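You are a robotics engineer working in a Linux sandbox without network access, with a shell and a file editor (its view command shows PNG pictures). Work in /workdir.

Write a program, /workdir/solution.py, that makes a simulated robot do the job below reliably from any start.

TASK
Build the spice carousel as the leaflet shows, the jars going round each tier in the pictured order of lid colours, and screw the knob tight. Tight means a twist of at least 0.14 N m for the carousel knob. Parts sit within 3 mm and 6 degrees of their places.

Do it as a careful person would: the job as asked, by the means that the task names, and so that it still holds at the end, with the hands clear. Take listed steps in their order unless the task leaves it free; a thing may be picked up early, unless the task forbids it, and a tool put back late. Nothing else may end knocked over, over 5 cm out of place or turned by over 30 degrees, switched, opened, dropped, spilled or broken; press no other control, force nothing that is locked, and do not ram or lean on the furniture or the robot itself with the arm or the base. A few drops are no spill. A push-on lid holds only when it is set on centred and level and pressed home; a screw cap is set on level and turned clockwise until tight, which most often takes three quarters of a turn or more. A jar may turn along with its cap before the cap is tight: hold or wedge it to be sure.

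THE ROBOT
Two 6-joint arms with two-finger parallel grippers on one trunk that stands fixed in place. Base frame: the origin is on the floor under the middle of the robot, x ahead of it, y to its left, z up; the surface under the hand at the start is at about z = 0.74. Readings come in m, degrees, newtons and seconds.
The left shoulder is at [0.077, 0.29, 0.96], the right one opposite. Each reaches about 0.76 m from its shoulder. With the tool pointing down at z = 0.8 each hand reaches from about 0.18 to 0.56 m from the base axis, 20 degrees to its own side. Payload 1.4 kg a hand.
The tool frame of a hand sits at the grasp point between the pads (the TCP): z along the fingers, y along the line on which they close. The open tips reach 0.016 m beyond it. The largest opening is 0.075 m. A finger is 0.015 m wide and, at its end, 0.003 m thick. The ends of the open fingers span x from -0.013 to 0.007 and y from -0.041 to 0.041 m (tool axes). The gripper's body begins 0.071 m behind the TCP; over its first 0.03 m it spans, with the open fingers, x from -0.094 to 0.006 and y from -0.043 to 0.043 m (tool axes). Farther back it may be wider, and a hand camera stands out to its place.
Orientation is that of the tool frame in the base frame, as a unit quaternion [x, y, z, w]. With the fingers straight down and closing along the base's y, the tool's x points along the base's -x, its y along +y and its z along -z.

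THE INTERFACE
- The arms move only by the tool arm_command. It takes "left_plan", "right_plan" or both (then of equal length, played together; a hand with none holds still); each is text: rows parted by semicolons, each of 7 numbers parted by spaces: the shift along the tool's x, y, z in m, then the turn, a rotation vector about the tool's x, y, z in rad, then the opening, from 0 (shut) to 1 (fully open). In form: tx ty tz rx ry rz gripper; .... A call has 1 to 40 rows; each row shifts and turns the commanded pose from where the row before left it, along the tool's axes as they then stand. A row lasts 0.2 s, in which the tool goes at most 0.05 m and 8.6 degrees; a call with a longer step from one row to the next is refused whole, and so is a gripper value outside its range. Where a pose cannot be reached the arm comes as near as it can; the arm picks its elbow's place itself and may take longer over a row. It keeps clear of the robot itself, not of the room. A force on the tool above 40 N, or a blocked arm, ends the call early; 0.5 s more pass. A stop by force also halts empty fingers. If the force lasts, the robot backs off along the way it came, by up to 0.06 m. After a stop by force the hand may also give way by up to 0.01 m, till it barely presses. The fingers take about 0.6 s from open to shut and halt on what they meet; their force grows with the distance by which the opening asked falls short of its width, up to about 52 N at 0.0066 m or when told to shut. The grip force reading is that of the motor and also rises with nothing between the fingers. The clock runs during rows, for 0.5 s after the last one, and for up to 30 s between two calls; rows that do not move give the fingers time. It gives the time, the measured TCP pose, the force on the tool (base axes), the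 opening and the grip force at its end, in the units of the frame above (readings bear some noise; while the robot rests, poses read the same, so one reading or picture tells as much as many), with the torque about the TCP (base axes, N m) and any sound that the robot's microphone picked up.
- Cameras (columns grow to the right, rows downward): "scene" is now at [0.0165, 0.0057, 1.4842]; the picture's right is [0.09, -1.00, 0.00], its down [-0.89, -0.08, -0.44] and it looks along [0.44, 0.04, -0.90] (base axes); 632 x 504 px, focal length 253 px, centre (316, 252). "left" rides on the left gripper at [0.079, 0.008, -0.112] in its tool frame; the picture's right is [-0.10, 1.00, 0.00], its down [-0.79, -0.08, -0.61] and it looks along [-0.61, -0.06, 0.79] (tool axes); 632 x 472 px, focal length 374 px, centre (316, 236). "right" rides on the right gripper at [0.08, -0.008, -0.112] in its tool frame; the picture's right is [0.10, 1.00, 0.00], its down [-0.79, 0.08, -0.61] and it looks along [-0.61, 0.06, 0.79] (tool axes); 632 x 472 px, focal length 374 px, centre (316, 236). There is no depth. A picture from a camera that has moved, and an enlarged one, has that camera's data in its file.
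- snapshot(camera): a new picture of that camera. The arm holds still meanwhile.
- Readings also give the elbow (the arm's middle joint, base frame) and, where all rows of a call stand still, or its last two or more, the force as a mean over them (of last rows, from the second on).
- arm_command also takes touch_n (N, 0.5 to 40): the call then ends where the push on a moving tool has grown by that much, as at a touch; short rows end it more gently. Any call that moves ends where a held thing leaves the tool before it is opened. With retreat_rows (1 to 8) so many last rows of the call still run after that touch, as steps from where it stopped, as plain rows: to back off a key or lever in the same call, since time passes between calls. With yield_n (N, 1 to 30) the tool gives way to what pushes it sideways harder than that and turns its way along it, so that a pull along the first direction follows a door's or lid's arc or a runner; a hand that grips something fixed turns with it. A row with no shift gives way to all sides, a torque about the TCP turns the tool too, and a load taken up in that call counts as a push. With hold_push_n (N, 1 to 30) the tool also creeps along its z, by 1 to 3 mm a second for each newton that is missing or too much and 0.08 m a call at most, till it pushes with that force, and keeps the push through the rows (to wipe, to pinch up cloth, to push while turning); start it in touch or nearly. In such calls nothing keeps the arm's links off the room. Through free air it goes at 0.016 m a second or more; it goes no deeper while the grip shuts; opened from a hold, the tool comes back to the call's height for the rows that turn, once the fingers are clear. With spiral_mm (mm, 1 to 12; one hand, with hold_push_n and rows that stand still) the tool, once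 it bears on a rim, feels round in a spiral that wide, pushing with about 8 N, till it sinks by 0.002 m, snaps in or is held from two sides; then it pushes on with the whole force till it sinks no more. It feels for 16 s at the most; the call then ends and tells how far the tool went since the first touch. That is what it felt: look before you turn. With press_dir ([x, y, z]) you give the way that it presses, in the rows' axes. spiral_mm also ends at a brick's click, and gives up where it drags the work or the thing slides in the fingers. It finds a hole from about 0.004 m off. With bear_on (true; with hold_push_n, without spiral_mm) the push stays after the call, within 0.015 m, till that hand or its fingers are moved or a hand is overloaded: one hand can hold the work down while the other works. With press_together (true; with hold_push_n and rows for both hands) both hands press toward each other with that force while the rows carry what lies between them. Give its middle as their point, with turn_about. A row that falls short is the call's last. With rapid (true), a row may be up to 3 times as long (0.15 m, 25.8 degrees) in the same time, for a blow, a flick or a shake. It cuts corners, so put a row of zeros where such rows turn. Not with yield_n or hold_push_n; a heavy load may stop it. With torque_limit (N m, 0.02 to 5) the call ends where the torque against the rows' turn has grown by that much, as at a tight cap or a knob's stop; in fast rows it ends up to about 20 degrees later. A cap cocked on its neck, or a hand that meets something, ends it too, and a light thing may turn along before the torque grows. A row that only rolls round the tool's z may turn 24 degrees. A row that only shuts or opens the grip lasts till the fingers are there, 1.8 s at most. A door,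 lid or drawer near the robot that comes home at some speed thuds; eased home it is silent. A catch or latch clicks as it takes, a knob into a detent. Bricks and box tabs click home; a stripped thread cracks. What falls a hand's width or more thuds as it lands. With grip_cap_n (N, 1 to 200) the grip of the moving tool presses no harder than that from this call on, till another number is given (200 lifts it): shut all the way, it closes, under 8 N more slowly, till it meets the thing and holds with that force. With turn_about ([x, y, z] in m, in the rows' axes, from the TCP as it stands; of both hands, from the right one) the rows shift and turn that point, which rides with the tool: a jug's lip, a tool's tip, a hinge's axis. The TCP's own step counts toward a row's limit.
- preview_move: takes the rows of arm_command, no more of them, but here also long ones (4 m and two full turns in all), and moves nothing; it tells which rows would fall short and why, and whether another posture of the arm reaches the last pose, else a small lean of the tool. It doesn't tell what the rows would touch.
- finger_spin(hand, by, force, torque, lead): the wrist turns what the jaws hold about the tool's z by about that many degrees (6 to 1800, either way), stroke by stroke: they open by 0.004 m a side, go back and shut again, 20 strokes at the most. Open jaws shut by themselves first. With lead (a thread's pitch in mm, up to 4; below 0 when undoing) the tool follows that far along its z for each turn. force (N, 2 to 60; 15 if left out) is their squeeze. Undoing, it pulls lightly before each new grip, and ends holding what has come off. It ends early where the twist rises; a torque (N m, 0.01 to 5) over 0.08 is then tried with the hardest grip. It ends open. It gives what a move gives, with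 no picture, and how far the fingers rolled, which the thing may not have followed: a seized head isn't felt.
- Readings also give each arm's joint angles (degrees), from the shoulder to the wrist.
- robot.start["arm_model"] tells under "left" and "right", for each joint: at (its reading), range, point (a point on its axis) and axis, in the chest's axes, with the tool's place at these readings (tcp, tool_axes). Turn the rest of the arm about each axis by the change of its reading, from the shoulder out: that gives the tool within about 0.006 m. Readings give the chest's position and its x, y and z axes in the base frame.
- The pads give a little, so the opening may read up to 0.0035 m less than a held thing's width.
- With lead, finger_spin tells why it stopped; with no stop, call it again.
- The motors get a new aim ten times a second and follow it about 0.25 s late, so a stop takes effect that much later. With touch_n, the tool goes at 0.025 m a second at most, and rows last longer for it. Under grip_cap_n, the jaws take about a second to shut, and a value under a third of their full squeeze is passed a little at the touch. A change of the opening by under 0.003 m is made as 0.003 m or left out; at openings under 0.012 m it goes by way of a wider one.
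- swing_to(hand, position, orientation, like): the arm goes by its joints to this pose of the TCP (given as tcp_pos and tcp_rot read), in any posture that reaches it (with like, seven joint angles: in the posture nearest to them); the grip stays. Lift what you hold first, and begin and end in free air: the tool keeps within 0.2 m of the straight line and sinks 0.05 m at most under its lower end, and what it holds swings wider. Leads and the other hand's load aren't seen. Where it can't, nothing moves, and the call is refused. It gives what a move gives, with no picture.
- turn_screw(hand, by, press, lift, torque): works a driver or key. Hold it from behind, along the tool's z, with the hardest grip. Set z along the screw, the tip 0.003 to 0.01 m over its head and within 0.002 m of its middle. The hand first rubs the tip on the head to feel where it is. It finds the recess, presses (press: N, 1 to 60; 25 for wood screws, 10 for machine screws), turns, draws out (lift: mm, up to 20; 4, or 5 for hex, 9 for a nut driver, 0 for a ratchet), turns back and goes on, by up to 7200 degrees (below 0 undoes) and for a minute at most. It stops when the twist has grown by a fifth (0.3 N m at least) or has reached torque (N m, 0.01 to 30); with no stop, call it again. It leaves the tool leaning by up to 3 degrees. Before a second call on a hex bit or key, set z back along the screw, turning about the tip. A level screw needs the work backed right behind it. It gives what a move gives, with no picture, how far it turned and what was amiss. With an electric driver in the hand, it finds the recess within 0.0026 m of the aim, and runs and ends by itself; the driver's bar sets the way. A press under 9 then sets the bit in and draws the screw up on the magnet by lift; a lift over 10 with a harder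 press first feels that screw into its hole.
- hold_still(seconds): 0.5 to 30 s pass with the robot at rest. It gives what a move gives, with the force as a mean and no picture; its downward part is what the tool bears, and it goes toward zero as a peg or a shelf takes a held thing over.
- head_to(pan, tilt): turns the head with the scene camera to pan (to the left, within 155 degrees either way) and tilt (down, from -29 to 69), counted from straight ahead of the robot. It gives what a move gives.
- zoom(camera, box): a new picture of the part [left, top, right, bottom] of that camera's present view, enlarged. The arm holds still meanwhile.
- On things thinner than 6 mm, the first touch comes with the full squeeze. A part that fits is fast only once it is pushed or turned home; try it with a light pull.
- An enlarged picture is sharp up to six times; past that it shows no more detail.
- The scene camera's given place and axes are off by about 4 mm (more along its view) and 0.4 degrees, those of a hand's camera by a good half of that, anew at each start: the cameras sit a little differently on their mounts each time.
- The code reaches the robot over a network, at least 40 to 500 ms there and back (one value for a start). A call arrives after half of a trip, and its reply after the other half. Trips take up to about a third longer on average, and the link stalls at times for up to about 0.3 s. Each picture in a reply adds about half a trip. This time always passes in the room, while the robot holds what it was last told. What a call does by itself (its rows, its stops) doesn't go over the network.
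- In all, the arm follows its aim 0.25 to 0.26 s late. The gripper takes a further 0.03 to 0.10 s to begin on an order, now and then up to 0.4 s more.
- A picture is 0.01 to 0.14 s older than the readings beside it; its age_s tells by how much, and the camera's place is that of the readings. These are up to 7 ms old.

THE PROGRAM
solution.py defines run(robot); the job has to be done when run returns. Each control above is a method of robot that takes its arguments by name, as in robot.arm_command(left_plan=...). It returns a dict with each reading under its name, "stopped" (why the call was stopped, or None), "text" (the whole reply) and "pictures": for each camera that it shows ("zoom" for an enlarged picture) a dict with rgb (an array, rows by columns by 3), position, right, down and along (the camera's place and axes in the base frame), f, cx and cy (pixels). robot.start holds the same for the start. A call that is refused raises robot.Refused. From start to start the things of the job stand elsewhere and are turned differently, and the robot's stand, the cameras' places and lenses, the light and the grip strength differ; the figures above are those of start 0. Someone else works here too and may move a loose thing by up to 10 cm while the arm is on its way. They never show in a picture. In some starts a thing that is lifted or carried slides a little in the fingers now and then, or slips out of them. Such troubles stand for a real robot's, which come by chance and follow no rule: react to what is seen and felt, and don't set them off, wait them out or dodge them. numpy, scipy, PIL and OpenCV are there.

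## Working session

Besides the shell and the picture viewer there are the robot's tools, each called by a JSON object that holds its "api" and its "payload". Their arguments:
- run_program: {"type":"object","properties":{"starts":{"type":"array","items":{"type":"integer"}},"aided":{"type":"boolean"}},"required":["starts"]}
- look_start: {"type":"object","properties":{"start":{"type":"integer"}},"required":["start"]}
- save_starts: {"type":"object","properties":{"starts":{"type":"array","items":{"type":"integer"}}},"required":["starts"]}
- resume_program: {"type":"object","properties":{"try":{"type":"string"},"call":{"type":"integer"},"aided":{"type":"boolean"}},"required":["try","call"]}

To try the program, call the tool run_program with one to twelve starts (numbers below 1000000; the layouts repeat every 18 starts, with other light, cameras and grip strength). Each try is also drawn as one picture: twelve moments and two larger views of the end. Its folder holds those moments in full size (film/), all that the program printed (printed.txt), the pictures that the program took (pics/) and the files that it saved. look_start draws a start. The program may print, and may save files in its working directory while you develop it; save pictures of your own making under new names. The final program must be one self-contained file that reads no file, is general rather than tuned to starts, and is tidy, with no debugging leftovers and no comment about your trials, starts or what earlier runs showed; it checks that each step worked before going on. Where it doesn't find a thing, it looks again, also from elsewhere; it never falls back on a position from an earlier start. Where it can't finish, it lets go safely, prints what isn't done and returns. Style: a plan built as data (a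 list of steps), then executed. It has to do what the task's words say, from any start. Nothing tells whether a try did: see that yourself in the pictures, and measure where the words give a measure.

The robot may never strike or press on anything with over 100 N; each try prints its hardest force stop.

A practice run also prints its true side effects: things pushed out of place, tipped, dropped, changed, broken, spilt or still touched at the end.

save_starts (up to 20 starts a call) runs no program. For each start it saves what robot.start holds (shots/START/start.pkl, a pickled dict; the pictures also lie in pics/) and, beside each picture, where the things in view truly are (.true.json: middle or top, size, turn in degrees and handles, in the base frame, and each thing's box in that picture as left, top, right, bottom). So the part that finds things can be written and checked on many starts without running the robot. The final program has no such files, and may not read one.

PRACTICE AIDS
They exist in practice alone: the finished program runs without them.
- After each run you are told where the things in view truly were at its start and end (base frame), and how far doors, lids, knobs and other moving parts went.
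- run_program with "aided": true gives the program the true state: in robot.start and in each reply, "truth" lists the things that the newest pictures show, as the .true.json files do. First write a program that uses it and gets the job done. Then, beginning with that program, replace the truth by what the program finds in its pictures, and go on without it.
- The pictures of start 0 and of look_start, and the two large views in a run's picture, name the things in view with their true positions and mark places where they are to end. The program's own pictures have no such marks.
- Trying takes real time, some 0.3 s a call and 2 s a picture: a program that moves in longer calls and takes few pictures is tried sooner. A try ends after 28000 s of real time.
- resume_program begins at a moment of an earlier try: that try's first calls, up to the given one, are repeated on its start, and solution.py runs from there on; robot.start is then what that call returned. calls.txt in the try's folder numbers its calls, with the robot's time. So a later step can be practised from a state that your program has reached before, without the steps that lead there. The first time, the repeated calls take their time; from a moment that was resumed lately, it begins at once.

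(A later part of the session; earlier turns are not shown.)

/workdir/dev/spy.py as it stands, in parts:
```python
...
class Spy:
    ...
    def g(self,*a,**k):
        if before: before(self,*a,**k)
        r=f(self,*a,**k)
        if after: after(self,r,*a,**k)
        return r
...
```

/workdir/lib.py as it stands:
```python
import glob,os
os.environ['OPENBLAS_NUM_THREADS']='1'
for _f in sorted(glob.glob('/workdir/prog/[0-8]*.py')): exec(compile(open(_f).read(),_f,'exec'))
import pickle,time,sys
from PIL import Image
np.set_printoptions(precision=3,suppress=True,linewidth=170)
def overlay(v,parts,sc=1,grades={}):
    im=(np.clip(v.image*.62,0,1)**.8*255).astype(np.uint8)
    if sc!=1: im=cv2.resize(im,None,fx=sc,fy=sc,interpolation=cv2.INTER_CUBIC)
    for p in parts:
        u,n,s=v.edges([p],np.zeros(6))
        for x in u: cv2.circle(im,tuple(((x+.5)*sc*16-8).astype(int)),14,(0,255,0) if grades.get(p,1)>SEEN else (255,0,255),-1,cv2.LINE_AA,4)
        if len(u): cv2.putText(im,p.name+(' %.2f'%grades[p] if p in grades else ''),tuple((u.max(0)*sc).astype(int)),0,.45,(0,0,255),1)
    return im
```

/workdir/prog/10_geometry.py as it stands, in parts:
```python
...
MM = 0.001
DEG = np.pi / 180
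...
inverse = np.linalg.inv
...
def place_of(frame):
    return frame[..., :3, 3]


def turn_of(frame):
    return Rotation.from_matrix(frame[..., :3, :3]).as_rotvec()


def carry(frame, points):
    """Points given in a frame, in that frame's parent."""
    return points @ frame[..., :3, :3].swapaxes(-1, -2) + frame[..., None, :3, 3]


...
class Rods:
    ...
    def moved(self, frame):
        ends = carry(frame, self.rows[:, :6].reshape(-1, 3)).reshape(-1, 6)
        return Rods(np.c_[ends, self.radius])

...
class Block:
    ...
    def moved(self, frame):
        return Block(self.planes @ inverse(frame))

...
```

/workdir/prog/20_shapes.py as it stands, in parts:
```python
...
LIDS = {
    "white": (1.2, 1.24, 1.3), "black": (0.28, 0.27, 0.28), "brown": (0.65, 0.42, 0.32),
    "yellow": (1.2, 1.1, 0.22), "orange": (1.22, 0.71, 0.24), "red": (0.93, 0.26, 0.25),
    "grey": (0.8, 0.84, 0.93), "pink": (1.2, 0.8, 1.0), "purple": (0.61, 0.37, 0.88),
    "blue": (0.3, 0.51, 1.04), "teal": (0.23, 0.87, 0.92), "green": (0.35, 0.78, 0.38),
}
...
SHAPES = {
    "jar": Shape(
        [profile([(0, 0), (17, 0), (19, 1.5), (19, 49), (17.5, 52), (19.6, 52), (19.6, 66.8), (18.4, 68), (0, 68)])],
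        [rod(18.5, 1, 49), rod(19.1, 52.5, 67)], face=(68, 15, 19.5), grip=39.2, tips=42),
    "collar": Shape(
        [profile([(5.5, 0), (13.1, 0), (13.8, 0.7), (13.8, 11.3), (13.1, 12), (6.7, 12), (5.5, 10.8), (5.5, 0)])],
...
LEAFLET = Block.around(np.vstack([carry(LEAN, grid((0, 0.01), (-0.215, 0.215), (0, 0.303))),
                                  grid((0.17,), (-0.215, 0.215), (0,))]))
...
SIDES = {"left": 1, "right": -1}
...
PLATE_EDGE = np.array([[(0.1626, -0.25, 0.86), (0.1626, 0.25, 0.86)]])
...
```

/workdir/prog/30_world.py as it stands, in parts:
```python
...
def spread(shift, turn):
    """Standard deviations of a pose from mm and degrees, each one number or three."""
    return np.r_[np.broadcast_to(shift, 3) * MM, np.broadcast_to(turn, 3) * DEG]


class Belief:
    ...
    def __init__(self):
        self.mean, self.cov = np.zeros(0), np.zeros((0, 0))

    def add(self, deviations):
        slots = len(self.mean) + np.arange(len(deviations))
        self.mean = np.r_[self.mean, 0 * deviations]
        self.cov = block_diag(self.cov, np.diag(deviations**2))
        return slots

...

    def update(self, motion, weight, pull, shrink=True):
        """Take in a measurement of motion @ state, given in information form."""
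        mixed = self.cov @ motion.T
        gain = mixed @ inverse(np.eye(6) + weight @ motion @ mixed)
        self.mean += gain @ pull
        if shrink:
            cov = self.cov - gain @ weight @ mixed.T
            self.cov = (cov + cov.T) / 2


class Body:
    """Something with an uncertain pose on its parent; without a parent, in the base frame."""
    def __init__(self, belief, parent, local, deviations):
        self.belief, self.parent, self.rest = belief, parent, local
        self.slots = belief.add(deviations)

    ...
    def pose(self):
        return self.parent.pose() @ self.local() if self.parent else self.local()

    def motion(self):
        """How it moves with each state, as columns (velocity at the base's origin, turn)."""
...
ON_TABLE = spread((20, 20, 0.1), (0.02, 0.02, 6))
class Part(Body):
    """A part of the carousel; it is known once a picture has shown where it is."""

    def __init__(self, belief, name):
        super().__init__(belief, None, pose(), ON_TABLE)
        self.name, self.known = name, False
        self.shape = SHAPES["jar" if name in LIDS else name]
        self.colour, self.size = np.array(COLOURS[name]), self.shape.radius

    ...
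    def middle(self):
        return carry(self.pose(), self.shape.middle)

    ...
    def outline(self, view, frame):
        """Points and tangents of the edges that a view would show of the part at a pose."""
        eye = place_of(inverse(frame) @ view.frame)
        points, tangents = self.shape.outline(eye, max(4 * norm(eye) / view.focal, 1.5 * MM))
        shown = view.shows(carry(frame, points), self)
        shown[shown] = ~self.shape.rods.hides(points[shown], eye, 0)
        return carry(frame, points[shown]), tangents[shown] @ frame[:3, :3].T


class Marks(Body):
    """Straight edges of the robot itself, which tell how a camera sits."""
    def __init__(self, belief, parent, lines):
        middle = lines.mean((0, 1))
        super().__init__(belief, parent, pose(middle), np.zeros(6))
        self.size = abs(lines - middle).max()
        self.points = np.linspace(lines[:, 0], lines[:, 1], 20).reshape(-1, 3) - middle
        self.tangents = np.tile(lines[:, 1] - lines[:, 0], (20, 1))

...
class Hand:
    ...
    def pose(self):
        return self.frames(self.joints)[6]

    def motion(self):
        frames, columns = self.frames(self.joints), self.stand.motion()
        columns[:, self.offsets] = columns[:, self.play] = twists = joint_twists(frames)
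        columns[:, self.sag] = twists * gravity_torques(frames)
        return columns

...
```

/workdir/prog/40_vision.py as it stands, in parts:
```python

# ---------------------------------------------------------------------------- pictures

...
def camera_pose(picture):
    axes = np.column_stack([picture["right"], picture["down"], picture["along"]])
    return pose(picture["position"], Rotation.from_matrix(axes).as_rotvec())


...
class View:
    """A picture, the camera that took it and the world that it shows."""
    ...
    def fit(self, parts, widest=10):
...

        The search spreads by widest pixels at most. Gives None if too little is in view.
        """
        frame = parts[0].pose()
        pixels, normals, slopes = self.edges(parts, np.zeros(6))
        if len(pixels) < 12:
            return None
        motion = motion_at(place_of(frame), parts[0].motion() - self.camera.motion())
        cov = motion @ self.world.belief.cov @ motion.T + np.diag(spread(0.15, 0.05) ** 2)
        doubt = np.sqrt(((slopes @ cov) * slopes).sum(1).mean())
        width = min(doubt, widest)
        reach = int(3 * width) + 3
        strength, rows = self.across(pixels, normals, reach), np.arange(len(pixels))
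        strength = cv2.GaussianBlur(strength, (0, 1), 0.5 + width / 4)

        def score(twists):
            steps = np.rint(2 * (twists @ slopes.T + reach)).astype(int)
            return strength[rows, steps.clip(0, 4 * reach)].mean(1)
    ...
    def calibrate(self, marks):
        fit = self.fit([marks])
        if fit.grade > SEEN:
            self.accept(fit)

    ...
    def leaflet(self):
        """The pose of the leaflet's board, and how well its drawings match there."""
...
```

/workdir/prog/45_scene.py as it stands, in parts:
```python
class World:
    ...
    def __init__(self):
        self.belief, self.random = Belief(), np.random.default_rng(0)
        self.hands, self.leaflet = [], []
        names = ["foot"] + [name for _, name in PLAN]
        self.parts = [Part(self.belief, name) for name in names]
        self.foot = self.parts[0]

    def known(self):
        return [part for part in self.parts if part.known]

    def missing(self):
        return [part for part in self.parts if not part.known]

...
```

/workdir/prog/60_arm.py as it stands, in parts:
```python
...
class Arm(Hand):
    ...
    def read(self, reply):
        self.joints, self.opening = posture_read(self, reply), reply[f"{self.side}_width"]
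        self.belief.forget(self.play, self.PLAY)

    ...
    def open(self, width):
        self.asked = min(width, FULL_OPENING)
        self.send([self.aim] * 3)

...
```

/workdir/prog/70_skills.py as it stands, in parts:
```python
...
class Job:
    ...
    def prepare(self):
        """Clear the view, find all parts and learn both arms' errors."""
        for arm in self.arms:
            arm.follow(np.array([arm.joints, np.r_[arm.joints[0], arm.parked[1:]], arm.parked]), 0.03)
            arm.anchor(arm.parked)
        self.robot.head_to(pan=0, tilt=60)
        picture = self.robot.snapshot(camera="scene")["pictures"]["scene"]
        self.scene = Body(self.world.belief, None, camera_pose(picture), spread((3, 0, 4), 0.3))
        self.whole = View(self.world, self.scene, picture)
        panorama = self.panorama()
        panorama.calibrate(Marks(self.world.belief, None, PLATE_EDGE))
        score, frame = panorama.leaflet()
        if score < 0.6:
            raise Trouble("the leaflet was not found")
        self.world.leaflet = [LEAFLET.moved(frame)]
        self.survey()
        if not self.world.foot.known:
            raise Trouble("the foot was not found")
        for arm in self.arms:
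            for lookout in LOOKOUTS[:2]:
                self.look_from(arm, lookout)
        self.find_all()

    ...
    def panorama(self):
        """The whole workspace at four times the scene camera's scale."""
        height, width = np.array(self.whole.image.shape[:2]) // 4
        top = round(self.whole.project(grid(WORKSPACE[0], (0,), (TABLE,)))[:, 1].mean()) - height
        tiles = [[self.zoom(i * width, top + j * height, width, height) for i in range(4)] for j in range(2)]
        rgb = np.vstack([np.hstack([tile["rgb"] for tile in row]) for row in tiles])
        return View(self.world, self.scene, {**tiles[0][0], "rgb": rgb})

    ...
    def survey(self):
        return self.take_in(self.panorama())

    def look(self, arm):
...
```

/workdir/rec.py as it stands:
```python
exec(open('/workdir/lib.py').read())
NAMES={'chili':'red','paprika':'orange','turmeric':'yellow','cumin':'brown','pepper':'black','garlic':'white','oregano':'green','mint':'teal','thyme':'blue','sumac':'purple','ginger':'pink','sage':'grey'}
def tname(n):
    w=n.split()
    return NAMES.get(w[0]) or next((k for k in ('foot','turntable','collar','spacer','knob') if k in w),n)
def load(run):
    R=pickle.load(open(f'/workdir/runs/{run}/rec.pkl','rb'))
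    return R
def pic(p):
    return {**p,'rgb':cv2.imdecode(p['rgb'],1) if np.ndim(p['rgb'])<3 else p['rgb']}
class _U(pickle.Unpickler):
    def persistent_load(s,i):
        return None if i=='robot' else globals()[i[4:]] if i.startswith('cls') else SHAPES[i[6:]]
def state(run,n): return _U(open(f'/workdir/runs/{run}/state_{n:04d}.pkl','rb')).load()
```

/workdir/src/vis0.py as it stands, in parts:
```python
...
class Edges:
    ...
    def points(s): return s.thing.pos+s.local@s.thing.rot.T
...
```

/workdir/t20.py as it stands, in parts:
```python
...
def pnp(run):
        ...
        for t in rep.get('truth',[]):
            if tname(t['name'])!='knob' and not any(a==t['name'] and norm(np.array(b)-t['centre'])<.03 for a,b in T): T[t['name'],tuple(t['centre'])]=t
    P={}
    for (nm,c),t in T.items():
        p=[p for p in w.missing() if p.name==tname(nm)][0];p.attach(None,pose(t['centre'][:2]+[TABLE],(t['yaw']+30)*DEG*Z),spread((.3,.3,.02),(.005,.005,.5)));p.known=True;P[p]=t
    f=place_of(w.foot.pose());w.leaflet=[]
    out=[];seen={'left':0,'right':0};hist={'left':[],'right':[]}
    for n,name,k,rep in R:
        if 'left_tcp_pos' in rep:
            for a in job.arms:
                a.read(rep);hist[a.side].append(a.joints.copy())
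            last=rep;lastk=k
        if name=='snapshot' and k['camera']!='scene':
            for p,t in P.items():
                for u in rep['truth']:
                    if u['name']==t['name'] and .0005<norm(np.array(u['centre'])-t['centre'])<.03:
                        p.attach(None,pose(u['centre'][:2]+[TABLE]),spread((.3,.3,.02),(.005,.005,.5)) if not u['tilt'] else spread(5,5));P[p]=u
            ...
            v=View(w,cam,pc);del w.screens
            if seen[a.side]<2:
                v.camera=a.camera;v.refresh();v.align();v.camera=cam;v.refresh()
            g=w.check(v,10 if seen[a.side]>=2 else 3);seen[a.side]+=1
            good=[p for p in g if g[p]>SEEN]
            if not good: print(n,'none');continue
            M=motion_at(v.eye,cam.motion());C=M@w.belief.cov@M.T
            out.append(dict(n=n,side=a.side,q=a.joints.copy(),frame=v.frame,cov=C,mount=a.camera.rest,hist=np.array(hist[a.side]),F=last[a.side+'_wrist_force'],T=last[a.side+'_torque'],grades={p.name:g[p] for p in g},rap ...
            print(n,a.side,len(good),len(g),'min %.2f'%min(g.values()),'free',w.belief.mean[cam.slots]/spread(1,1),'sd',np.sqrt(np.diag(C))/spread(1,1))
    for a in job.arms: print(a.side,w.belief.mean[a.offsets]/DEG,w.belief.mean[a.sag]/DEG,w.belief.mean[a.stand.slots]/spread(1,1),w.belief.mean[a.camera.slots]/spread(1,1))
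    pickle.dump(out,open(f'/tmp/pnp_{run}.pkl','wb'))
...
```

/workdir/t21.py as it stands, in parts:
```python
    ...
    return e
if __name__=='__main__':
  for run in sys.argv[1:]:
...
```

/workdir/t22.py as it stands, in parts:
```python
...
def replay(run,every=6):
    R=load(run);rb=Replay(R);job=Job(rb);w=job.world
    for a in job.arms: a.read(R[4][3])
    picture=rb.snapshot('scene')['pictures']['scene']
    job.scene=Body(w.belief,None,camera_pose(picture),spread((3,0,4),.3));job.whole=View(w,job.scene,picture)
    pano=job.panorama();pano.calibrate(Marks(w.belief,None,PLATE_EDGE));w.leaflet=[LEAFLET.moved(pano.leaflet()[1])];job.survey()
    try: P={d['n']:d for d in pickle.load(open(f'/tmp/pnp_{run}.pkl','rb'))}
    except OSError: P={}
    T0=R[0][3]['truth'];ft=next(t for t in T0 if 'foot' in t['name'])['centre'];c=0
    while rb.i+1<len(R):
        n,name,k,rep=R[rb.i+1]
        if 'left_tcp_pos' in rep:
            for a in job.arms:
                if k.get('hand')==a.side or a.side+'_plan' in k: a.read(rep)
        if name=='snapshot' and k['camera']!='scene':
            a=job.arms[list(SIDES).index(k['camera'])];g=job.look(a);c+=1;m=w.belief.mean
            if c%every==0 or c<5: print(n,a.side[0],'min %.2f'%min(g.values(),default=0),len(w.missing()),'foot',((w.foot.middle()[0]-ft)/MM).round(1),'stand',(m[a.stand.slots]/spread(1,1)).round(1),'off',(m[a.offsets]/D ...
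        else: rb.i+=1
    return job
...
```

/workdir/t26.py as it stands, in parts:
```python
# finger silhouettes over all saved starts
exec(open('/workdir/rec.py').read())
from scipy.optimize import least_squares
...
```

View /workdir/start0/pics/000_scene.png

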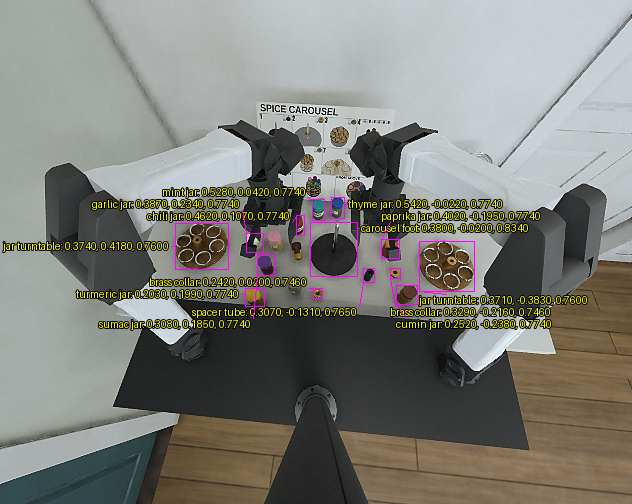

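```bash
cd /workdir && time python3 t22.py 013_start0; time python3 t22.py 013_start7; ls runs/013_start0 | head -80 | tr '\n' ' '
```

```text
24 l min 0.95 0 foot [ 0.4  0.6 -0.5] stand [-11.3  -0.7  -1.    0.   -0.1  -0.1] off [-0.2 -0.7  0.4 -3.   0.3 -1.7] cam [ 0.   2.   1.7 -0.  -0.  -0. ] scene [-1.6  0.   2.9  0.  -0.1 -0.2]
26 l min 0.89 0 foot [ 0.1  0.1 -0.5] stand [-14.9  -4.1  -0.4   0.1  -0.    0. ] off [ 0.2 -0.1 -0.2 -3.1  0.1 -2.1] cam [ 0.   2.1  1.6 -0.  -0.  -0. ] scene [-1.1  0.   3.3 -0.  -0.1 -0.2]
29 r min 0.92 0 foot [ 0.2 -0.1 -0.5] stand [-1.7  3.7 -0.2 -0.2 -0.   0.1] off [ 0.3 -0.1  0.1 -0.4 -2.1  0.3] cam [-3.5  0.9 -1.  -0.  -0.1  0. ] scene [-1.3  0.   3.5 -0.  -0.1 -0.2]
31 r min 0.91 0 foot [ 0.1 -0.9 -0.5] stand [ 1.1  1.4 -0.2 -0.2 -0.6  0.2] off [ 0.7  0.3  0.2  0.1 -2.7 -0.3] cam [-3.5  0.6 -1.3 -0.2 -0.1  0. ] scene [-1.   0.   3.6 -0.1 -0.  -0.2]
36 l min 0.83 0 foot [-0.1  2.3 -0.4] stand [-13.7  -1.7  -0.3   0.3  -0.2   0.1] off [ 0.2 -0.  -0.2 -2.9 -0.1 -2.2] cam [-0.   1.9  1.5 -0.1  0.  -0. ] scene [-0.7  0.   3.7  0.1 -0.  -0.2]
48 l min 0.54 0 foot [ 0.1  8.9 -0.2] stand [-13.2   6.2  -0.3   0.4  -0.2   0.1] off [ 0.  -0.  -0.4 -2.9 -0.1 -2.3] cam [-0.   2.   1.3 -0.1  0.1 -0.1] scene [-1.1  0.   3.9  0.6 -0.1 -0.1]
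60 l min 0.82 1 foot [-0.8 19.3 -0. ] stand [-16.9  16.1  -1.6   0.4  -0.4   0.2] off [ 0.   0.  -0.3 -3.1  0.2 -2.1] cam [ 0.2  3.2  1.4  0.4 -0.  -0. ] scene [-0.8  0.   4.5  1.2  0.   0.3]
72 l min 0.79 2 foot [-0.7 22.8  0.1] stand [-19.2  18.   -0.7   0.4  -0.4   0.3] off [ 0.3 -0.  -0.6 -3.   0.1 -2.2] cam [ 0.1  3.   1.5  0.2  0.  -0.1] scene [-0.8  0.   5.   1.3  0.1  0.6]
84 l min 0.84 2 foot [-0.1 15.9  0.1] stand [-16.3  14.   -1.    0.2  -0.5   0.2] off [ 0.1  0.1 -0.7 -3.1  0.1 -2.3] cam [-0.   2.9  2.1  0.2 -0.  -0.1] scene [-1.2  0.   5.2  1.  -0.   0.2]
96 l min 0.67 1 foot [-0.2 15.8  0.2] stand [-15.7  14.8  -0.5   0.2  -0.4   0.1] off [ 0.  -0.  -0.6 -3.1  0.  -2.3] cam [-0.   2.8  2.1  0.2 -0.  -0.1] scene [-0.7  0.   6.2  1.   0.1  0.1]
108 l min 0.56 0 foot [-0.4 13.3  0.2] stand [-14.8  13.1  -0.5   0.2  -0.5   0.1] off [-0.1 -0.2 -0.4 -3.1  0.  -2.3] cam [ 0.1  2.6  2.6  0.1 -0.1 -0.1] scene [-0.6  0.   6.6  0.9  0.1 -0.1]
121 r min 0.96 0 foot [-0.5  3.8  0.4] stand [-0.1  6.5 -0.6 -0.1 -1.   0.1] off [ 0.4  0.1  0.4 -0.  -2.3 -0.1] cam [-3.3  1.  -1.5 -0.1 -0.1  0. ] scene [ 0.   0.   8.1  0.4  0.2 -0.4]
133 r min 0.93 0 foot [0.2 0.4 0.5] stand [ 0.5  1.8  0.3 -0.1 -1.1  0.1] off [ 0.5  0.2  0.2 -0.2 -2.5 -0.1] cam [-3.1  0.5 -1.  -0.2 -0.3  0. ] scene [-0.4  0.   8.9  0.1  0.1 -0.3]
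145 r min 0.81 0 foot [0.9 0.8 0.5] stand [ 2.3  0.9 -0.3  0.  -1.2  0.2] off [ 0.7  0.5  0.3 -0.  -2.6 -0.1] cam [-3.1  0.5 -0.9 -0.2 -0.3  0. ] scene [-1.3  0.   8.   0.   0.  -0.2]
157 r min 0.79 0 foot [-0.1 -0.9  0.5] stand [-0.1  1.1 -0.6  0.  -1.2  0.1] off [ 0.5  0.4  0.3 -0.1 -2.6 -0.1] cam [-3.1  0.5 -1.2 -0.2 -0.3  0. ] scene [-0.3  0.   8.4  0.   0.1 -0.4]
169 r min 0.68 0 foot [-0.2 -3.5  0.6] stand [-2.2  1.6 -1.8 -0.  -1.2  0. ] off [ 0.2  0.1  0.5 -0.  -2.6 -0.1] cam [-2.9  0.5 -1.4 -0.2 -0.3  0. ] scene [-0.3  0.   8.2  0.   0.1 -0.9]
181 r min 0.96 0 foot [ 0.7 -1.2  0.6] stand [ 0.4  2.4 -1.4 -0.  -1.2  0.1] off [ 0.4  0.2  0.5 -0.  -2.6 -0.2] cam [-2.8  0.5 -1.2 -0.2 -0.4  0. ] scene [-1.5  0.   7.   0.1 -0.  -0.6]
193 r min 0.88 0 foot [2.8 2.1 0.7] stand [ 3.3  4.9 -1.5 -0.  -1.1  0.1] off [ 0.5  0.1  0.6 -0.1 -2.6 -0.2] cam [-2.9  0.5 -1.2 -0.3 -0.4  0. ] scene [-4.   0.   5.1  0.2 -0.4 -0.4]
24 l min 0.91 0 foot [ 1.2 -2.2 -0.5] stand [-2.9 -0.2 -0.2 -0.1 -0.   0.1] off [ 0.4 -0.2  0.1 -0.8 -0.8  4.7] cam [ 1.6 -1.3 -0.2 -0.   0.   0. ] scene [-1.7  0.  -0.1  0.1  0.2  0.3]
26 l min 0.78 0 foot [ 1.2 -2.2 -0.5] stand [-2.4  1.3 -0.3 -0.2 -0.5  0. ] off [ 0.   0.2  0.2 -0.8 -0.4  5.1] cam [ 1.6 -1.1 -0.6  0.1  0.1  0. ] scene [-1.7  0.  -0.2  0.1  0.2  0.3]
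29 r min 0.87 0 foot [ 1.3 -2.2 -0.5] stand [-4.8  0.  -0.4 -0.  -0.1  0. ] off [ 0.1 -0.3  0.2 -1.3 -0.6  0.5] cam [-2.3 -2.8  1.6  0.  -0.   0.1] scene [-1.9  0.   0.2  0.1  0.2  0.3]
31 r min 0.77 0 foot [ 1.2 -2.3 -0.5] stand [-5.2 -1.9 -0.5  0.  -0.5  0.1] off [ 0.5  0.1  0.3 -1.4 -1.  -0. ] cam [-2.5 -3.   1.4 -0.   0.1  0.1] scene [-1.8  0.   0.3  0.1  0.2  0.3]
36 l min 0.93 0 foot [ 0.5 -1.1 -0.5] stand [-4.7  1.2  0.1 -0.  -0.5  0.1] off [ 0.3  0.1  0.2 -1.  -0.6  5. ] cam [ 1.5 -1.1 -0.7  0.1  0.2  0. ] scene [-1.   0.   0.9  0.1  0.3  0.4]
48 l min 0.84 0 foot [-0.6  3.7 -0.3] stand [-8.9  2.3 -0.3  0.  -0.6  0.2] off [ 0.9  0.2  0.1 -1.1 -0.7  4.8] cam [ 1.5 -1.1 -0.8  0.1  0.2  0. ] scene [0.3 0.  1.8 0.2 0.5 1. ]
60 l min 0.78 0 foot [-0.1  4.6 -0.2] stand [-8.4  2.6  0.3  0.  -0.7  0.2] off [ 1.   0.4  0.2 -1.1 -0.8  4.7] cam [ 1.5 -1.1 -0.9  0.1  0.2  0. ] scene [0.  0.  2.  0.2 0.4 1. ]
72 l min 0.90 0 foot [-1.4  9.2 -0.1] stand [-11.3   3.8   0.3   0.1  -0.7   0.2] off [ 1.3  0.3  0.2 -1.2 -0.8  4.7] cam [ 1.6 -1.1 -1.   0.1  0.2  0. ] scene [0.6 0.  2.3 0.3 0.5 1.5]
84 l min 0.90 0 foot [-2.7 10.8  0. ] stand [-13.7   3.3   0.4   0.1  -0.7   0.3] off [ 1.5  0.1  0.2 -1.1 -0.8  4.7] cam [ 1.4 -1.1 -0.7  0.1  0.2  0. ] scene [1.6 0.  3.7 0.3 0.7 1.7]
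96 l min 0.98 0 foot [-3.5 11.1  0.1] stand [-16.    0.9  -0.1   0.2  -0.7   0.4] off [ 1.8 -0.1  0.2 -1.1 -0.9  4.8] cam [ 1.4 -1.2 -0.8  0.   0.2  0. ] scene [2.1 0.  4.8 0.1 0.8 2. ]
109 l min 0.85 0 foot [-2.1  9.   0.2] stand [-13.    1.9   0.2   0.1  -0.7   0.3] off [ 1.5  0.   0.2 -1.1 -0.8  4.8] cam [ 1.4 -1.2 -0.8  0.   0.2  0. ] scene [1.  0.  4.  0.1 0.6 1.7]
121 l min 0.68 0 foot [-2.7  7.5  0.3] stand [-12.4   2.2   0.1   0.1  -0.7   0.3] off [ 1.3  0.1  0.1 -1.1 -0.8  4.8] cam [ 1.5 -1.1 -1.   0.1  0.2  0. ] scene [1.7 0.  4.8 0.2 0.7 1.4]
133 l min 0.85 0 foot [-1.3  0.7  0.4] stand [-9.6 -1.8 -0.1  0.1 -0.7  0.2] off [ 1.   0.2  0.  -1.1 -0.8  4.8] cam [ 1.5 -1.1 -1.2  0.   0.2  0. ] scene [ 0.6  0.   4.3 -0.1  0.6  1. ]
146 r min 0.61 0 foot [-1.   2.1  0.4] stand [ 0.2 -4.9  0.1  0.1 -0.7  0.3] off [ 0.9  0.3 -0.1 -1.  -0.5  0.7] cam [-2.4 -2.9  1.3  0.   0.   0.1] scene [ 0.3  0.   4.4 -0.1  0.5  1.2]
158 r min 0.72 0 foot [0.3 4.1 0.5] stand [ 2.5 -5.4  0.8  0.  -0.6  0.3] off [ 1.1  0.5 -0.  -1.1 -0.5  0.6] cam [-2.3 -3.   1.5 -0.  -0.1  0.1] scene [-0.8  0.   3.4 -0.1  0.4  1.4]
170 r min 0.73 0 foot [1.3 4.6 0.6] stand [ 4.7 -6.8  0.3 -0.  -0.7  0.4] off [ 1.3  0.4 -0.1 -1.1 -0.6  0.6] cam [-2.2 -3.3  1.4 -0.1 -0.1  0.1] scene [-1.9  0.   2.2 -0.2  0.2  1.6]
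182 r min 0.92 0 foot [2.4 7.2 0.6] stand [ 8.9 -5.9  0.3 -0.  -0.6  0.5] off [ 1.5 -0.2  0.4 -1.3 -0.5  0.6] cam [-2.5 -3.2  1.8 -0.1 -0.1  0. ] scene [-2.9  0.   0.8 -0.1  0.   1.9]
194 r min 0.72 0 foot [2.3 7.2 0.7] stand [ 8.3 -4.1 -0.5 -0.  -0.6  0.4] off [ 1.4 -0.6  0.7 -1.3 -0.5  0.7] cam [-2.5 -3.1  1.6 -0.1 -0.   0. ] scene [-2.6  0.   1.1 -0.1  0.1  1.8]
calls.txt dev.txt film film.png ov_0022.jpg ov_0024.jpg ov_0026.jpg ov_0029.jpg ov_0031.jpg ov_0034.jpg ov_0036.jpg ov_0038.jpg ov_0040.jpg ov_0042.jpg ov_0044.jpg ov_0046.jpg ov_0048.jpg ov_0050.jpg ov_0052.jpg ov_0054.jpg ov_0056.jpg ov_0058.jpg ov_0060.jpg ov_0062.jpg ov_0064.jpg ov_0066.jpg ov_0068.jpg ov_0070.jpg ov_0072.jpg ov_0074.jpg ov_0076.jpg ov_0078.jpg ov_0080.jpg ov_0082.jpg ov_0084.jpg ov_0086.jpg ov_0088.jpg ov_0090.jpg ov_0092.jpg ov_0094.jpg ov_0096.jpg ov_0098.jpg ov_0100.jpg ov_0102.jpg ov_0104.jpg ov_0106.jpg ov_0108.jpg ov_0111.jpg ov_0113.jpg ov_0115.jpg ov_0117.jpg ov_0119.jpg ov_0121.jpg ov_0123.jpg ov_0125.jpg ov_0127.jpg ov_0129.jpg ov_0131.jpg ov_0133.jpg ov_0135.jpg ov_0137.jpg ov_0139.jpg ov_0141.jpg ov_0143.jpg ov_0145.jpg ov_0147.jpg ov_0149.jpg ov_0151.jpg ov_0153.jpg ov_0155.jpg ov_0157.jpg ov_0159.jpg ov_0161.jpg ov_0163.jpg ov_0165.jpg ov_0167.jpg ov_0169.jpg ov_0171.jpg ov_0173.jpg ov_0175.jpg 
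real	1m32.609s
user	1m32.664s
sys	0m2.031s

real	1m8.757s
user	1m8.524s
sys	0m0.779s
```

```bash
cd /workdir && cp -r prog /tmp/prog_bak1 && python3 - <<'E'
import re
p='prog/30_world.py';s=open(p).read()
s=s.replace('''    def __init__(self, belief, name):
        super().__init__(belief, None, pose(), ON_TABLE)
        self.name, self.known = name, False
        self.shape = SHAPES["jar" if name in LIDS else name]
''','''    def __init__(self, belief, name, swells):
        super().__init__(belief, None, pose(), ON_TABLE)
        self.name, self.known, kind = name, False, "jar" if name in LIDS else name
        self.shape, self.swell = SHAPES[kind], swells[kind]
''')
s=s.replace('''        return carry(frame, points[shown]), tangents[shown] @ frame[:3, :3].T
''','''        return carry(frame, points[shown] * (1 + self.belief.mean[self.swell])), tangents[shown] @ frame[:3, :3].T
''')
s=s.replace('''        self.size = abs(lines - middle).max()
''','''        self.size, self.swell = abs(lines - middle).max(), []
''')
open(p,'w').write(s)
p='prog/40_vision.py';s=open(p).read()
s=s.replace('''        cov = motion @ self.world.belief.cov @ motion.T + np.diag(spread(0.15, 0.05) ** 2)
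''','''        motion[:3, parts[0].swell] = (self.eye - place_of(frame))[:, None]
        cov = motion @ self.world.belief.cov @ motion.T + np.diag(spread(0.15, 0.05) ** 2)
''')
open(p,'w').write(s)
p='prog/45_scene.py';s=open(p).read()
s=s.replace('''        self.parts = [Part(self.belief, name) for name in names]
''','''        swells = {kind: self.belief.add(np.array([0.01])) for kind in SHAPES}
        self.parts = [Part(self.belief, name, swells) for name in names]
''')
open(p,'w').write(s)
s=open('t22.py').read()
s=s.replace("'scene',(m[job.scene.slots]/spread(1,1)).round(1))","'scene',(m[job.scene.slots]/spread(1,1)).round(1),'sw',(m[:6]*100).round(1))").replace("'cam',(m[a.camera.slots]/spread(1,1)).round(1),","").replace("every=6","every=12")
open('t22.py','w').write(s)
E
(python3 t22.py 013_start0 > /tmp/a.txt &  python3 t22.py 013_start7 > /tmp/b.txt; wait); cat /tmp/a.txt /tmp/b.txt
```

```text
24 l min 0.96 0 foot [ 0.3  0.3 -0.5] stand [-10.8  -0.8  -1.    0.1  -0.1  -0.1] off [-0.3 -0.6  0.4 -3.   0.3 -1.6] scene [-1.4  0.   2.3  0.  -0.1 -0.2] sw [ 0.1 -0.  -0.1  0.2 -0.3  0.2]
26 l min 0.89 0 foot [ 0.5 -0.4 -0.5] stand [-14.8  -4.1  -0.2   0.1  -0.    0. ] off [ 0.1 -0.  -0.3 -3.   0.2 -2.1] scene [-1.5  0.   4.4 -0.  -0.1 -0.2] sw [ 0.4 -0.1 -0.2  0.5 -0.1  0.3]
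29 r min 0.93 0 foot [ 0.7 -0.5 -0.5] stand [-1.8  2.9 -0.1 -0.2 -0.   0.1] off [ 0.2 -0.1  0.1 -0.3 -2.1  0.4] scene [-1.9  0.   5.  -0.1 -0.1 -0.2] sw [ 0.3 -0.1 -0.2  0.6 -0.   0.3]
31 r min 0.87 0 foot [ 1.1 -1.4 -0.5] stand [ 1.5  0.7  0.2 -0.1 -0.7  0.2] off [ 0.6  0.4 -0.1  0.4 -2.7 -0.1] scene [-2.2  0.   7.3 -0.1 -0.1 -0.2] sw [ 0.6 -0.1 -0.1  0.9  0.3  0.7]
48 l min 0.57 0 foot [ 6.5  4.5 -0.3] stand [-15.5  11.3   1.8   0.3  -0.2   0.1] off [ 0.   0.5 -1.9 -2.3  0.1 -2.3] scene [-7.9  0.  22.2  0.4 -0.3 -0.2] sw [2.5 1.2 0.4 3.6 2.4 2.1]
72 l min 0.71 0 foot [ 5.2 19.2 -0.1] stand [-20.9  22.8   0.4   0.3  -0.2   0.3] off [ 0.5  0.9 -1.7 -2.  -0.1 -2.3] scene [-7.4  0.  20.7  1.1 -0.3  0.6] sw [2.6 1.1 0.1 3.6 2.2 2.4]
96 l min 0.83 0 foot [ 2.8 18.8  0. ] stand [-20.5  20.7  -0.8   0.4  -0.3   0.2] off [ 0.5  0.5 -1.4 -2.3 -0.3 -2.2] scene [-4.1  0.  17.7  1.   0.   0.7] sw [ 2.   0.7 -0.2  2.5  1.4  2.2]
121 r min 0.91 0 foot [2.9 8.4 0.1] stand [ 1.8  1.4  1.2 -0.1 -1.1  0.3] off [ 1.   0.6 -0.9  0.7 -2.3 -0. ] scene [-3.6  0.  21.1  0.3  0.1  0.6] sw [2.2 1.4 0.1 2.8 1.6 2.6]
145 r min 0.81 0 foot [6.4 4.3 0.2] stand [ 4.  -7.2  2.5 -0.  -1.5  0.4] off [ 1.3  1.8 -1.1  1.3 -2.6  0. ] scene [-7.   0.  25.3 -0.1 -0.1  0.8] sw [3.  2.3 0.5 3.4 2.4 3.2]
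169 r min 0.80 0 foot [ 2.6 -1.5  0.3] stand [-1.9 -6.7 -0.1 -0.1 -1.3  0.2] off [ 0.9  1.6 -0.5  0.8 -2.7 -0.1] scene [-2.8  0.  23.5 -0.2  0.3 -0. ] sw [2.4 2.1 0.6 2.7 1.9 2.8]
193 r min 0.75 0 foot [4.6 2.3 0.4] stand [ 3.7 -3.5  1.8  0.1 -1.2  0.3] off [ 1.   1.5  0.2  0.5 -2.8 -0.2] scene [-5.7  0.  19.6 -0.  -0.1  0.3] sw [2.3 1.9 0.4 2.6 1.7 2.7]
24 l min 0.91 0 foot [ 1.1 -2.3 -0.5] stand [-3.  -0.  -0.2 -0.1 -0.   0.1] off [ 0.4 -0.2  0.1 -0.8 -0.8  4.6] scene [-1.4  0.  -0.1  0.1  0.2  0.3] sw [ 0.1 -0.2 -0.1  0.2 -0.2  0.2]
26 l min 0.79 0 foot [ 1.  -2.1 -0.5] stand [-2.2  1.1 -0.4 -0.1 -0.5  0. ] off [ 0.1  0.1  0.2 -0.8 -0.5  5. ] scene [-1.4  0.  -0.4  0.1  0.2  0.3] sw [ 0.  -0.2 -0.1  0.2 -0.2  0.2]
29 r min 0.87 0 foot [ 1.3 -2.2 -0.5] stand [-6.3  0.4 -0.6 -0.1 -0.1  0. ] off [ 0.1 -0.3  0.3 -1.6 -0.6  0.5] scene [-1.8  0.   0.2  0.1  0.2  0.3] sw [-0.  -0.2 -0.1  0.2 -0.1  0.3]
31 r min 0.76 0 foot [ 1.2 -2.6 -0.5] stand [-5.3 -1.1 -0.4  0.1 -0.5  0.1] off [ 0.5  0.1  0.2 -1.2 -1.1 -0. ] scene [-1.7  0.   0.3  0.1  0.2  0.3] sw [-0.1 -0.4 -0.3  0.2 -0.1  0.2]
48 l min 0.84 0 foot [-0.5  3.3 -0.3] stand [-7.8  3.7 -0.1  0.  -0.6  0.2] off [ 0.7  0.4  0.1 -1.1 -0.7  4.8] scene [0.2 0.  1.3 0.3 0.4 0.8] sw [-0.1 -0.3 -0.2  0.6 -0.4  0.1]
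72 l min 0.91 0 foot [ 0.   7.3 -0.2] stand [-9.9  4.3  0.6  0.1 -0.8  0.2] off [ 1.2  0.5  0.  -1.1 -1.   4.6] scene [-0.   0.   5.5  0.3  0.5  1.2] sw [0.3 0.2 0.3 1.3 0.  0.8]
96 l min 0.99 0 foot [-1.2  9.7 -0. ] stand [-12.5   4.4   1.    0.1  -0.7   0.3] off [ 1.4  0.2  0.3 -1.2 -0.9  4.7] scene [1.1 0.  7.  0.3 0.7 1.6] sw [0.5 0.2 0.6 1.  0.  0.8]
121 l min 0.67 0 foot [0.1 5.4 0.2] stand [-9.8  2.7  0.9  0.1 -0.7  0.2] off [ 1.1  0.1  0.4 -1.1 -0.8  4.8] scene [0.2 0.  8.1 0.1 0.6 1.2] sw [0.6 0.5 0.6 1.2 0.1 0.8]
146 r min 0.50 0 foot [2.6 1.1 0.2] stand [  1.6 -10.    0.6  -0.   -0.7   0.3] off [ 1.1  0.7 -0.8 -0.8 -0.5  0.5] scene [-1.8  0.   8.3 -0.2  0.4  1.1] sw [0.9 0.8 0.7 1.3 0.3 1.5]
170 r min 0.72 0 foot [7.  8.1 0.4] stand [  8.3 -10.8   0.9  -0.1  -0.8   0.4] off [ 1.8  1.3 -1.2 -0.5 -0.5  0.3] scene [-5.9  0.   6.4 -0.1 -0.2  1.8] sw [1.3 1.1 0.9 1.6 0.8 1.9]
194 r min 0.62 0 foot [ 6.4 12.5  0.6] stand [11.5 -2.1 -0.1 -0.1 -0.5  0.4] off [ 1.5 -0.5  0.8 -1.2 -0.5  0.7] scene [-5.6  0.   4.4  0.1 -0.2  2. ] sw [1.1 1.  0.9 1.4 0.6 1.6]
```

```bash
cd /workdir && cp /tmp/prog_bak1/* prog/ && python3 - <<'E'
p='prog/30_world.py';s=open(p).read()
s=s.replace('''    def update(self, motion, weight, pull, shrink=True):
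''','''    def pin(self, slots):
        """Take some states as they stand for true from now on."""
        self.update(np.eye(len(self.mean))[slots], np.eye(len(slots)) * 1e12, np.zeros(len(slots)))

    def update(self, motion, weight, pull, shrink=True):
''')
open(p,'w').write(s)
E
cat > t22.py <<'E'
# replay reads and looks of a run without grasps through the estimator
exec(open('/workdir/rec.py').read())
class Replay:
    def __init__(s,R): s.R=R;s.start=R[0][3];s.i=0
    def seek(s,name):
        while True:
            s.i+=1
            if s.R[s.i][1]==name:
                r=s.R[s.i][3];return {**r,'pictures':{c:pic(p) for c,p in r['pictures'].items()}}
    def snapshot(s,camera): return s.seek('snapshot')
    def zoom(s,camera,box): return s.seek('zoom')
def replay(run,mode,every=16):
    R=load(run);rb=Replay(R);job=Job(rb);w=job.world
    for a in job.arms: a.read(R[4][3])
    picture=rb.snapshot('scene')['pictures']['scene']
    job.scene=Body(w.belief,None,camera_pose(picture),spread((3,0,4),.3));job.whole=View(w,job.scene,picture)
    pano=job.panorama();pano.calibrate(Marks(w.belief,None,PLATE_EDGE));w.leaflet=[LEAFLET.moved(pano.leaflet()[1])];job.survey()
    T0=R[0][3]['truth'];ft=next(t for t in T0 if 'foot' in t['name'])['centre'];c=0;inn=[]
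    while rb.i+1<len(R):
        n,name,k,rep=R[rb.i+1]
        if 'left_tcp_pos' in rep:
            for a in job.arms:
                if k.get('hand')==a.side or a.side+'_plan' in k: a.read(rep)
        if name=='snapshot' and k['camera']!='scene':
            a=job.arms[list(SIDES).index(k['camera'])];b=a.pose();g=job.look(a);c+=1;m=w.belief.mean
            if c==4 and 'pin' in mode: w.belief.pin(job.scene.slots)
            if c>4: inn.append(np.r_[place_of(a.pose())-place_of(b),turn_of(a.pose()@inverse(b))]/spread(1,1))
            if c%every==0 or c==4:
                E=np.array([min((p.middle()[0]-t['centre'] for p in w.known() if p.name==tname(t['name'])),key=norm,default=np.zeros(3)) for t in T0 if 'knob' not in t['name']])/MM
                print(n,a.side[0],'min %.2f'%min(g.values(),default=0),len(w.missing()),'foot',((w.foot.middle()[0]-ft)/MM).round(1),'parts',np.median(E,0).round(1),np.median(abs(E-np.median(E,0)),0).round(1),'stand',(m[a.stand.slots]/spread(1,1)).round(1),'off',(m[a.offsets]/DEG).round(1))
        else: rb.i+=1
    inn=np.array(inn);print('innov rms',np.sqrt((inn**2).mean(0)),'max',abs(inn).max(0))
    return job
if __name__=='__main__':
    np.set_printoptions(linewidth=220)
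    replay(sys.argv[1],sys.argv[2:])
E
(python3 t22.py 013_start0 pin > /tmp/a.txt &  python3 t22.py 013_start7 pin > /tmp/b.txt; wait); cat /tmp/a.txt /tmp/b.txt
```

```text
31 r min 0.91 0 foot [ 0.1 -0.9 -0.5] parts [-0.3 -0.9 -0. ] [0.2 0.3 0. ] stand [ 1.1  1.4 -0.2 -0.2 -0.6  0.2] off [ 0.7  0.3  0.2  0.1 -2.7 -0.3]
56 l min 0.83 0 foot [-0.1 -0.9 -0.1] parts [-0.3 -0.7 -0. ] [0.2 0.2 0. ] stand [-13.5  -4.2  -2.    0.3  -0.4   0.1] off [ 0.1 -1.   0.1 -3.1 -0.  -2.2]
88 l min 0.40 2 foot [ 0.  -0.9  0.1] parts [-0.2 -0.6 -0. ] [0.3 0.3 0. ] stand [-13.   -3.4  -3.3   0.1  -0.5   0. ] off [-0.  -0.9  0.4 -3.1  0.1 -2.1]
121 r min 0.90 0 foot [-0.1 -1.2  0.2] parts [-0.3 -0.8  0. ] [0.3 0.3 0. ] stand [ 2.5  0.9  0.  -0.2 -0.8  0.2] off [ 0.6  0.1  0.4 -0.  -2.4 -0.2]
153 r min 0.83 0 foot [-0.1 -1.   0.3] parts [-0.1 -0.9 -0. ] [0.2 0.3 0. ] stand [ 1.8  1.  -0.5 -0.1 -1.   0.2] off [ 0.7  0.2  0.4 -0.1 -2.6 -0.2]
185 r min 0.93 0 foot [ 0.  -1.1  0.5] parts [-0.1 -1.  -0. ] [0.3 0.3 0. ] stand [ 1.8  1.  -1.4 -0.1 -1.   0.2] off [ 0.7  0.2  0.4 -0.1 -2.7 -0.2]
innov rms [0.558 0.702 0.717 0.121 0.155 0.119] max [2.023 2.537 4.531 0.52  0.861 0.354]
31 r min 0.77 0 foot [ 1.2 -2.3 -0.5] parts [ 0.5 -2.4 -0. ] [0.4 0.2 0. ] stand [-5.2 -1.9 -0.5  0.  -0.5  0.1] off [ 0.5  0.1  0.3 -1.4 -1.  -0. ]
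56 l min 0.77 0 foot [ 0.9 -2.7 -0.1] parts [ 0.4 -2.3 -0. ] [0.3 0.2 0. ] stand [-4.   0.5 -0.   0.  -0.7  0.1] off [ 0.4  0.3  0.2 -1.1 -0.7  4.7]
88 l min 0.81 0 foot [ 0.7 -2.6  0.2] parts [ 0.4 -2.3 -0. ] [0.3 0.3 0. ] stand [-4.1  0.1  0.6  0.1 -0.8  0.1] off [ 0.4  0.2  0.1 -1.1 -0.8  4.8]
121 l min 0.65 0 foot [ 0.6 -2.7  0.4] parts [ 0.4 -2.2 -0. ] [0.3 0.3 0. ] stand [-3.6  0.6  0.4  0.1 -0.8  0. ] off [ 0.3  0.3  0.1 -1.1 -0.8  4.9]
154 r min 0.62 0 foot [ 0.9 -2.6  0.5] parts [ 0.6 -2.3  0. ] [0.3 0.2 0. ] stand [-2.2 -1.4 -0.2  0.  -0.6  0.1] off [ 0.1 -0.2  0.4 -1.1 -0.4  0.8]
186 r min 0.71 0 foot [ 1.  -2.5  0.7] parts [ 0.9 -2.4  0. ] [0.4 0.2 0. ] stand [-2.  -1.7 -0.9 -0.1 -0.6  0.1] off [ 0.1 -0.4  0.4 -1.3 -0.5  0.7]
innov rms [0.369 0.569 0.381 0.077 0.073 0.097] max [1.604 1.505 2.145 0.253 0.227 0.258]
```

```bash
cd /workdir && cat t17.py; cat t12.py | head -40; python3 - <<'E'
exec(open('/workdir/rec.py').read())
R=load('013_start7')
ims=[pic(r[3]['pictures'][r[2]['camera']])['rgb'] for r in R if r[1]=='snapshot' and r[2]['camera']!='scene']
Image.fromarray(np.vstack([np.hstack(ims[0:2]),np.hstack(ims[2:4])])).save('/tmp/m.jpg',quality=90)
E
```

```text
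exec(open('lib.py').read())
import json
class FakeRobot: pass
NAMES={'chili':'red','paprika':'orange','turmeric':'yellow','cumin':'brown','pepper':'black','garlic':'white','oregano':'green','mint':'teal','thyme':'blue','sumac':'purple','ginger':'pink','sage':'grey','carousel':'foot','jar':'turntable','brass':'collar','spacer':'spacer'}
def make(k):
    r=FakeRobot();r.start=pickle.load(open(f'shots/{k}/start.pkl','rb'));job=Job(r);w=job.world
    T={}
    for c in('scene','left','right'):
        for t in json.load(open(f'shots/{k}/pics/000_{c}.true.json'))['things']: T[t['name'],tuple(t['centre'])]=t
    for t in T.values():
        p=[p for p in w.missing() if p.name==NAMES[t['name'].split()[0]]][0];p.attach(None,pose(t['centre'][:2]+[TABLE],(t['yaw']+30)*DEG*Z),ON_TABLE);p.known=True
    f=place_of(w.foot.pose());w.leaflet=[LEAFLET.moved(pose(f+[.2,0,0]))]
    for a in job.arms: a.joints=a.parked
    return job
def show(c,name,t,extra=''):
    if not c.arm: print('   %-9s NONE'%name,extra);return
    tilt=np.arcsin(-c.take.tool[2,0])/DEG
    if c.cost>float(os.environ.get('TH',0)): print('   %-9s %-5s cost %.2f (%.2f %.2f) tilt %3.0f head %4.0f %4.0f lift %.0f %.0f  %.1fs'%(name,c.arm.side,c.cost,c.take.cost,c.give.cost,tilt,heading_of(c.take.tool)/DEG,heading_of(c.give.tool)/DEG,c.take.lift/MM,c.give.lift/MM,time.time()-t),extra)
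if __name__=='__main__':
  for k in map(int,sys.argv[1:]):
    job=make(k);w=job.world;print(k,place_of(w.foot.pose()))
    for p in w.missing():
        while not p.known:
            f=pose((w.random.uniform(.25,.55),w.random.uniform(-.3,.3),TABLE))
            if w.is_free(p,f,.025): p.attach(None,f,ON_TABLE);p.known=True
    for action,name in PLAN:
        p=job.part(name);t=time.time();was=place_of(p.pose())[:2]
        if action in('thread','screw'):
            c=job.choose(p,lambda a,g:job.on_post(p,a,g));show(c,name,t,(was,(place_of(c.give.tool@c.grip)-job.seat())[2].round(3)) if c.arm else was)
            p.attach(w.foot,pose(job.seat()-place_of(w.foot.pose())),ON_TABLE);job.stack.append(p)
        else:
            tier,spot=job.ring(name);R=carry(tier.pose(),spot[None])[0]
            c=job.choose(p,lambda a,g:Room(w,a,p.shape.grip+2*LOOSE,but=[p]).stance(standing_tools(g,R)));show(c,name,t,(was,R))
            p.attach(tier,pose(spot),ON_TABLE)
exec(open('lib.py').read())
def stitch(log):
    T={l['ij']:l['pic'] for l in log if l['h']=='scene'};ni,nj=np.max(list(T),0)+1
    return dict(T[0,0],rgb=np.vstack([np.hstack([T[i,j]['rgb'] for i in range(ni)]) for j in range(nj)]))
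def setup(run):
    log,truth=pickle.load(open(run+'/log.pkl','rb'));w=World();pic=stitch(log)
    w.hands=[Hand(w.belief,s) for s in SIDES]
    for h in w.hands: h.joints=np.radians([72*h.sign,-10,10,-5,0,0])
    cam=Body(w.belief,None,camera_pose(pic),spread(3,.3));t=time.time()
    v=View(w,cam,pic);s,f=v.leaflet();print('leaflet',s,place_of(f),turn_of(f)/DEG,time.time()-t);w.leaflet=[LEAFLET.moved(f)];v.screens=w.screens(cam)
    w.search(v);print('search',time.time()-t,[p.name for p in w.missing()],w.belief.mean[cam.slots]/spread(1,1))
    return log,truth,w,v,cam
if __name__=='__main__':
  for run in sys.argv[1:]:
    log,truth,w,v,cam=setup(run);t=time.time();g=w.check(v);print('check',time.time()-t)
    C=np.array([t['centre'][:2] for t in truth])
    for p in w.known():
        x=place_of(p.pose())[:2];k=norm(C-x,axis=1).argmin();top=carry(p.pose(),face_points(p.shape) if p.upright() else outer(np.linspace(0.036, 0.048, 8), Z))
        print('%-9s'%p.name,'%.2f'%g.get(p,-1),x,truth[k]['name'],((x-C[k])*1000).round(1),np.median(v.colours(top),0).round(2),p.colour)
    Image.fromarray(overlay(v,w.known(),1,g)[150:900,500:2050]).save('/tmp/a.png')
```

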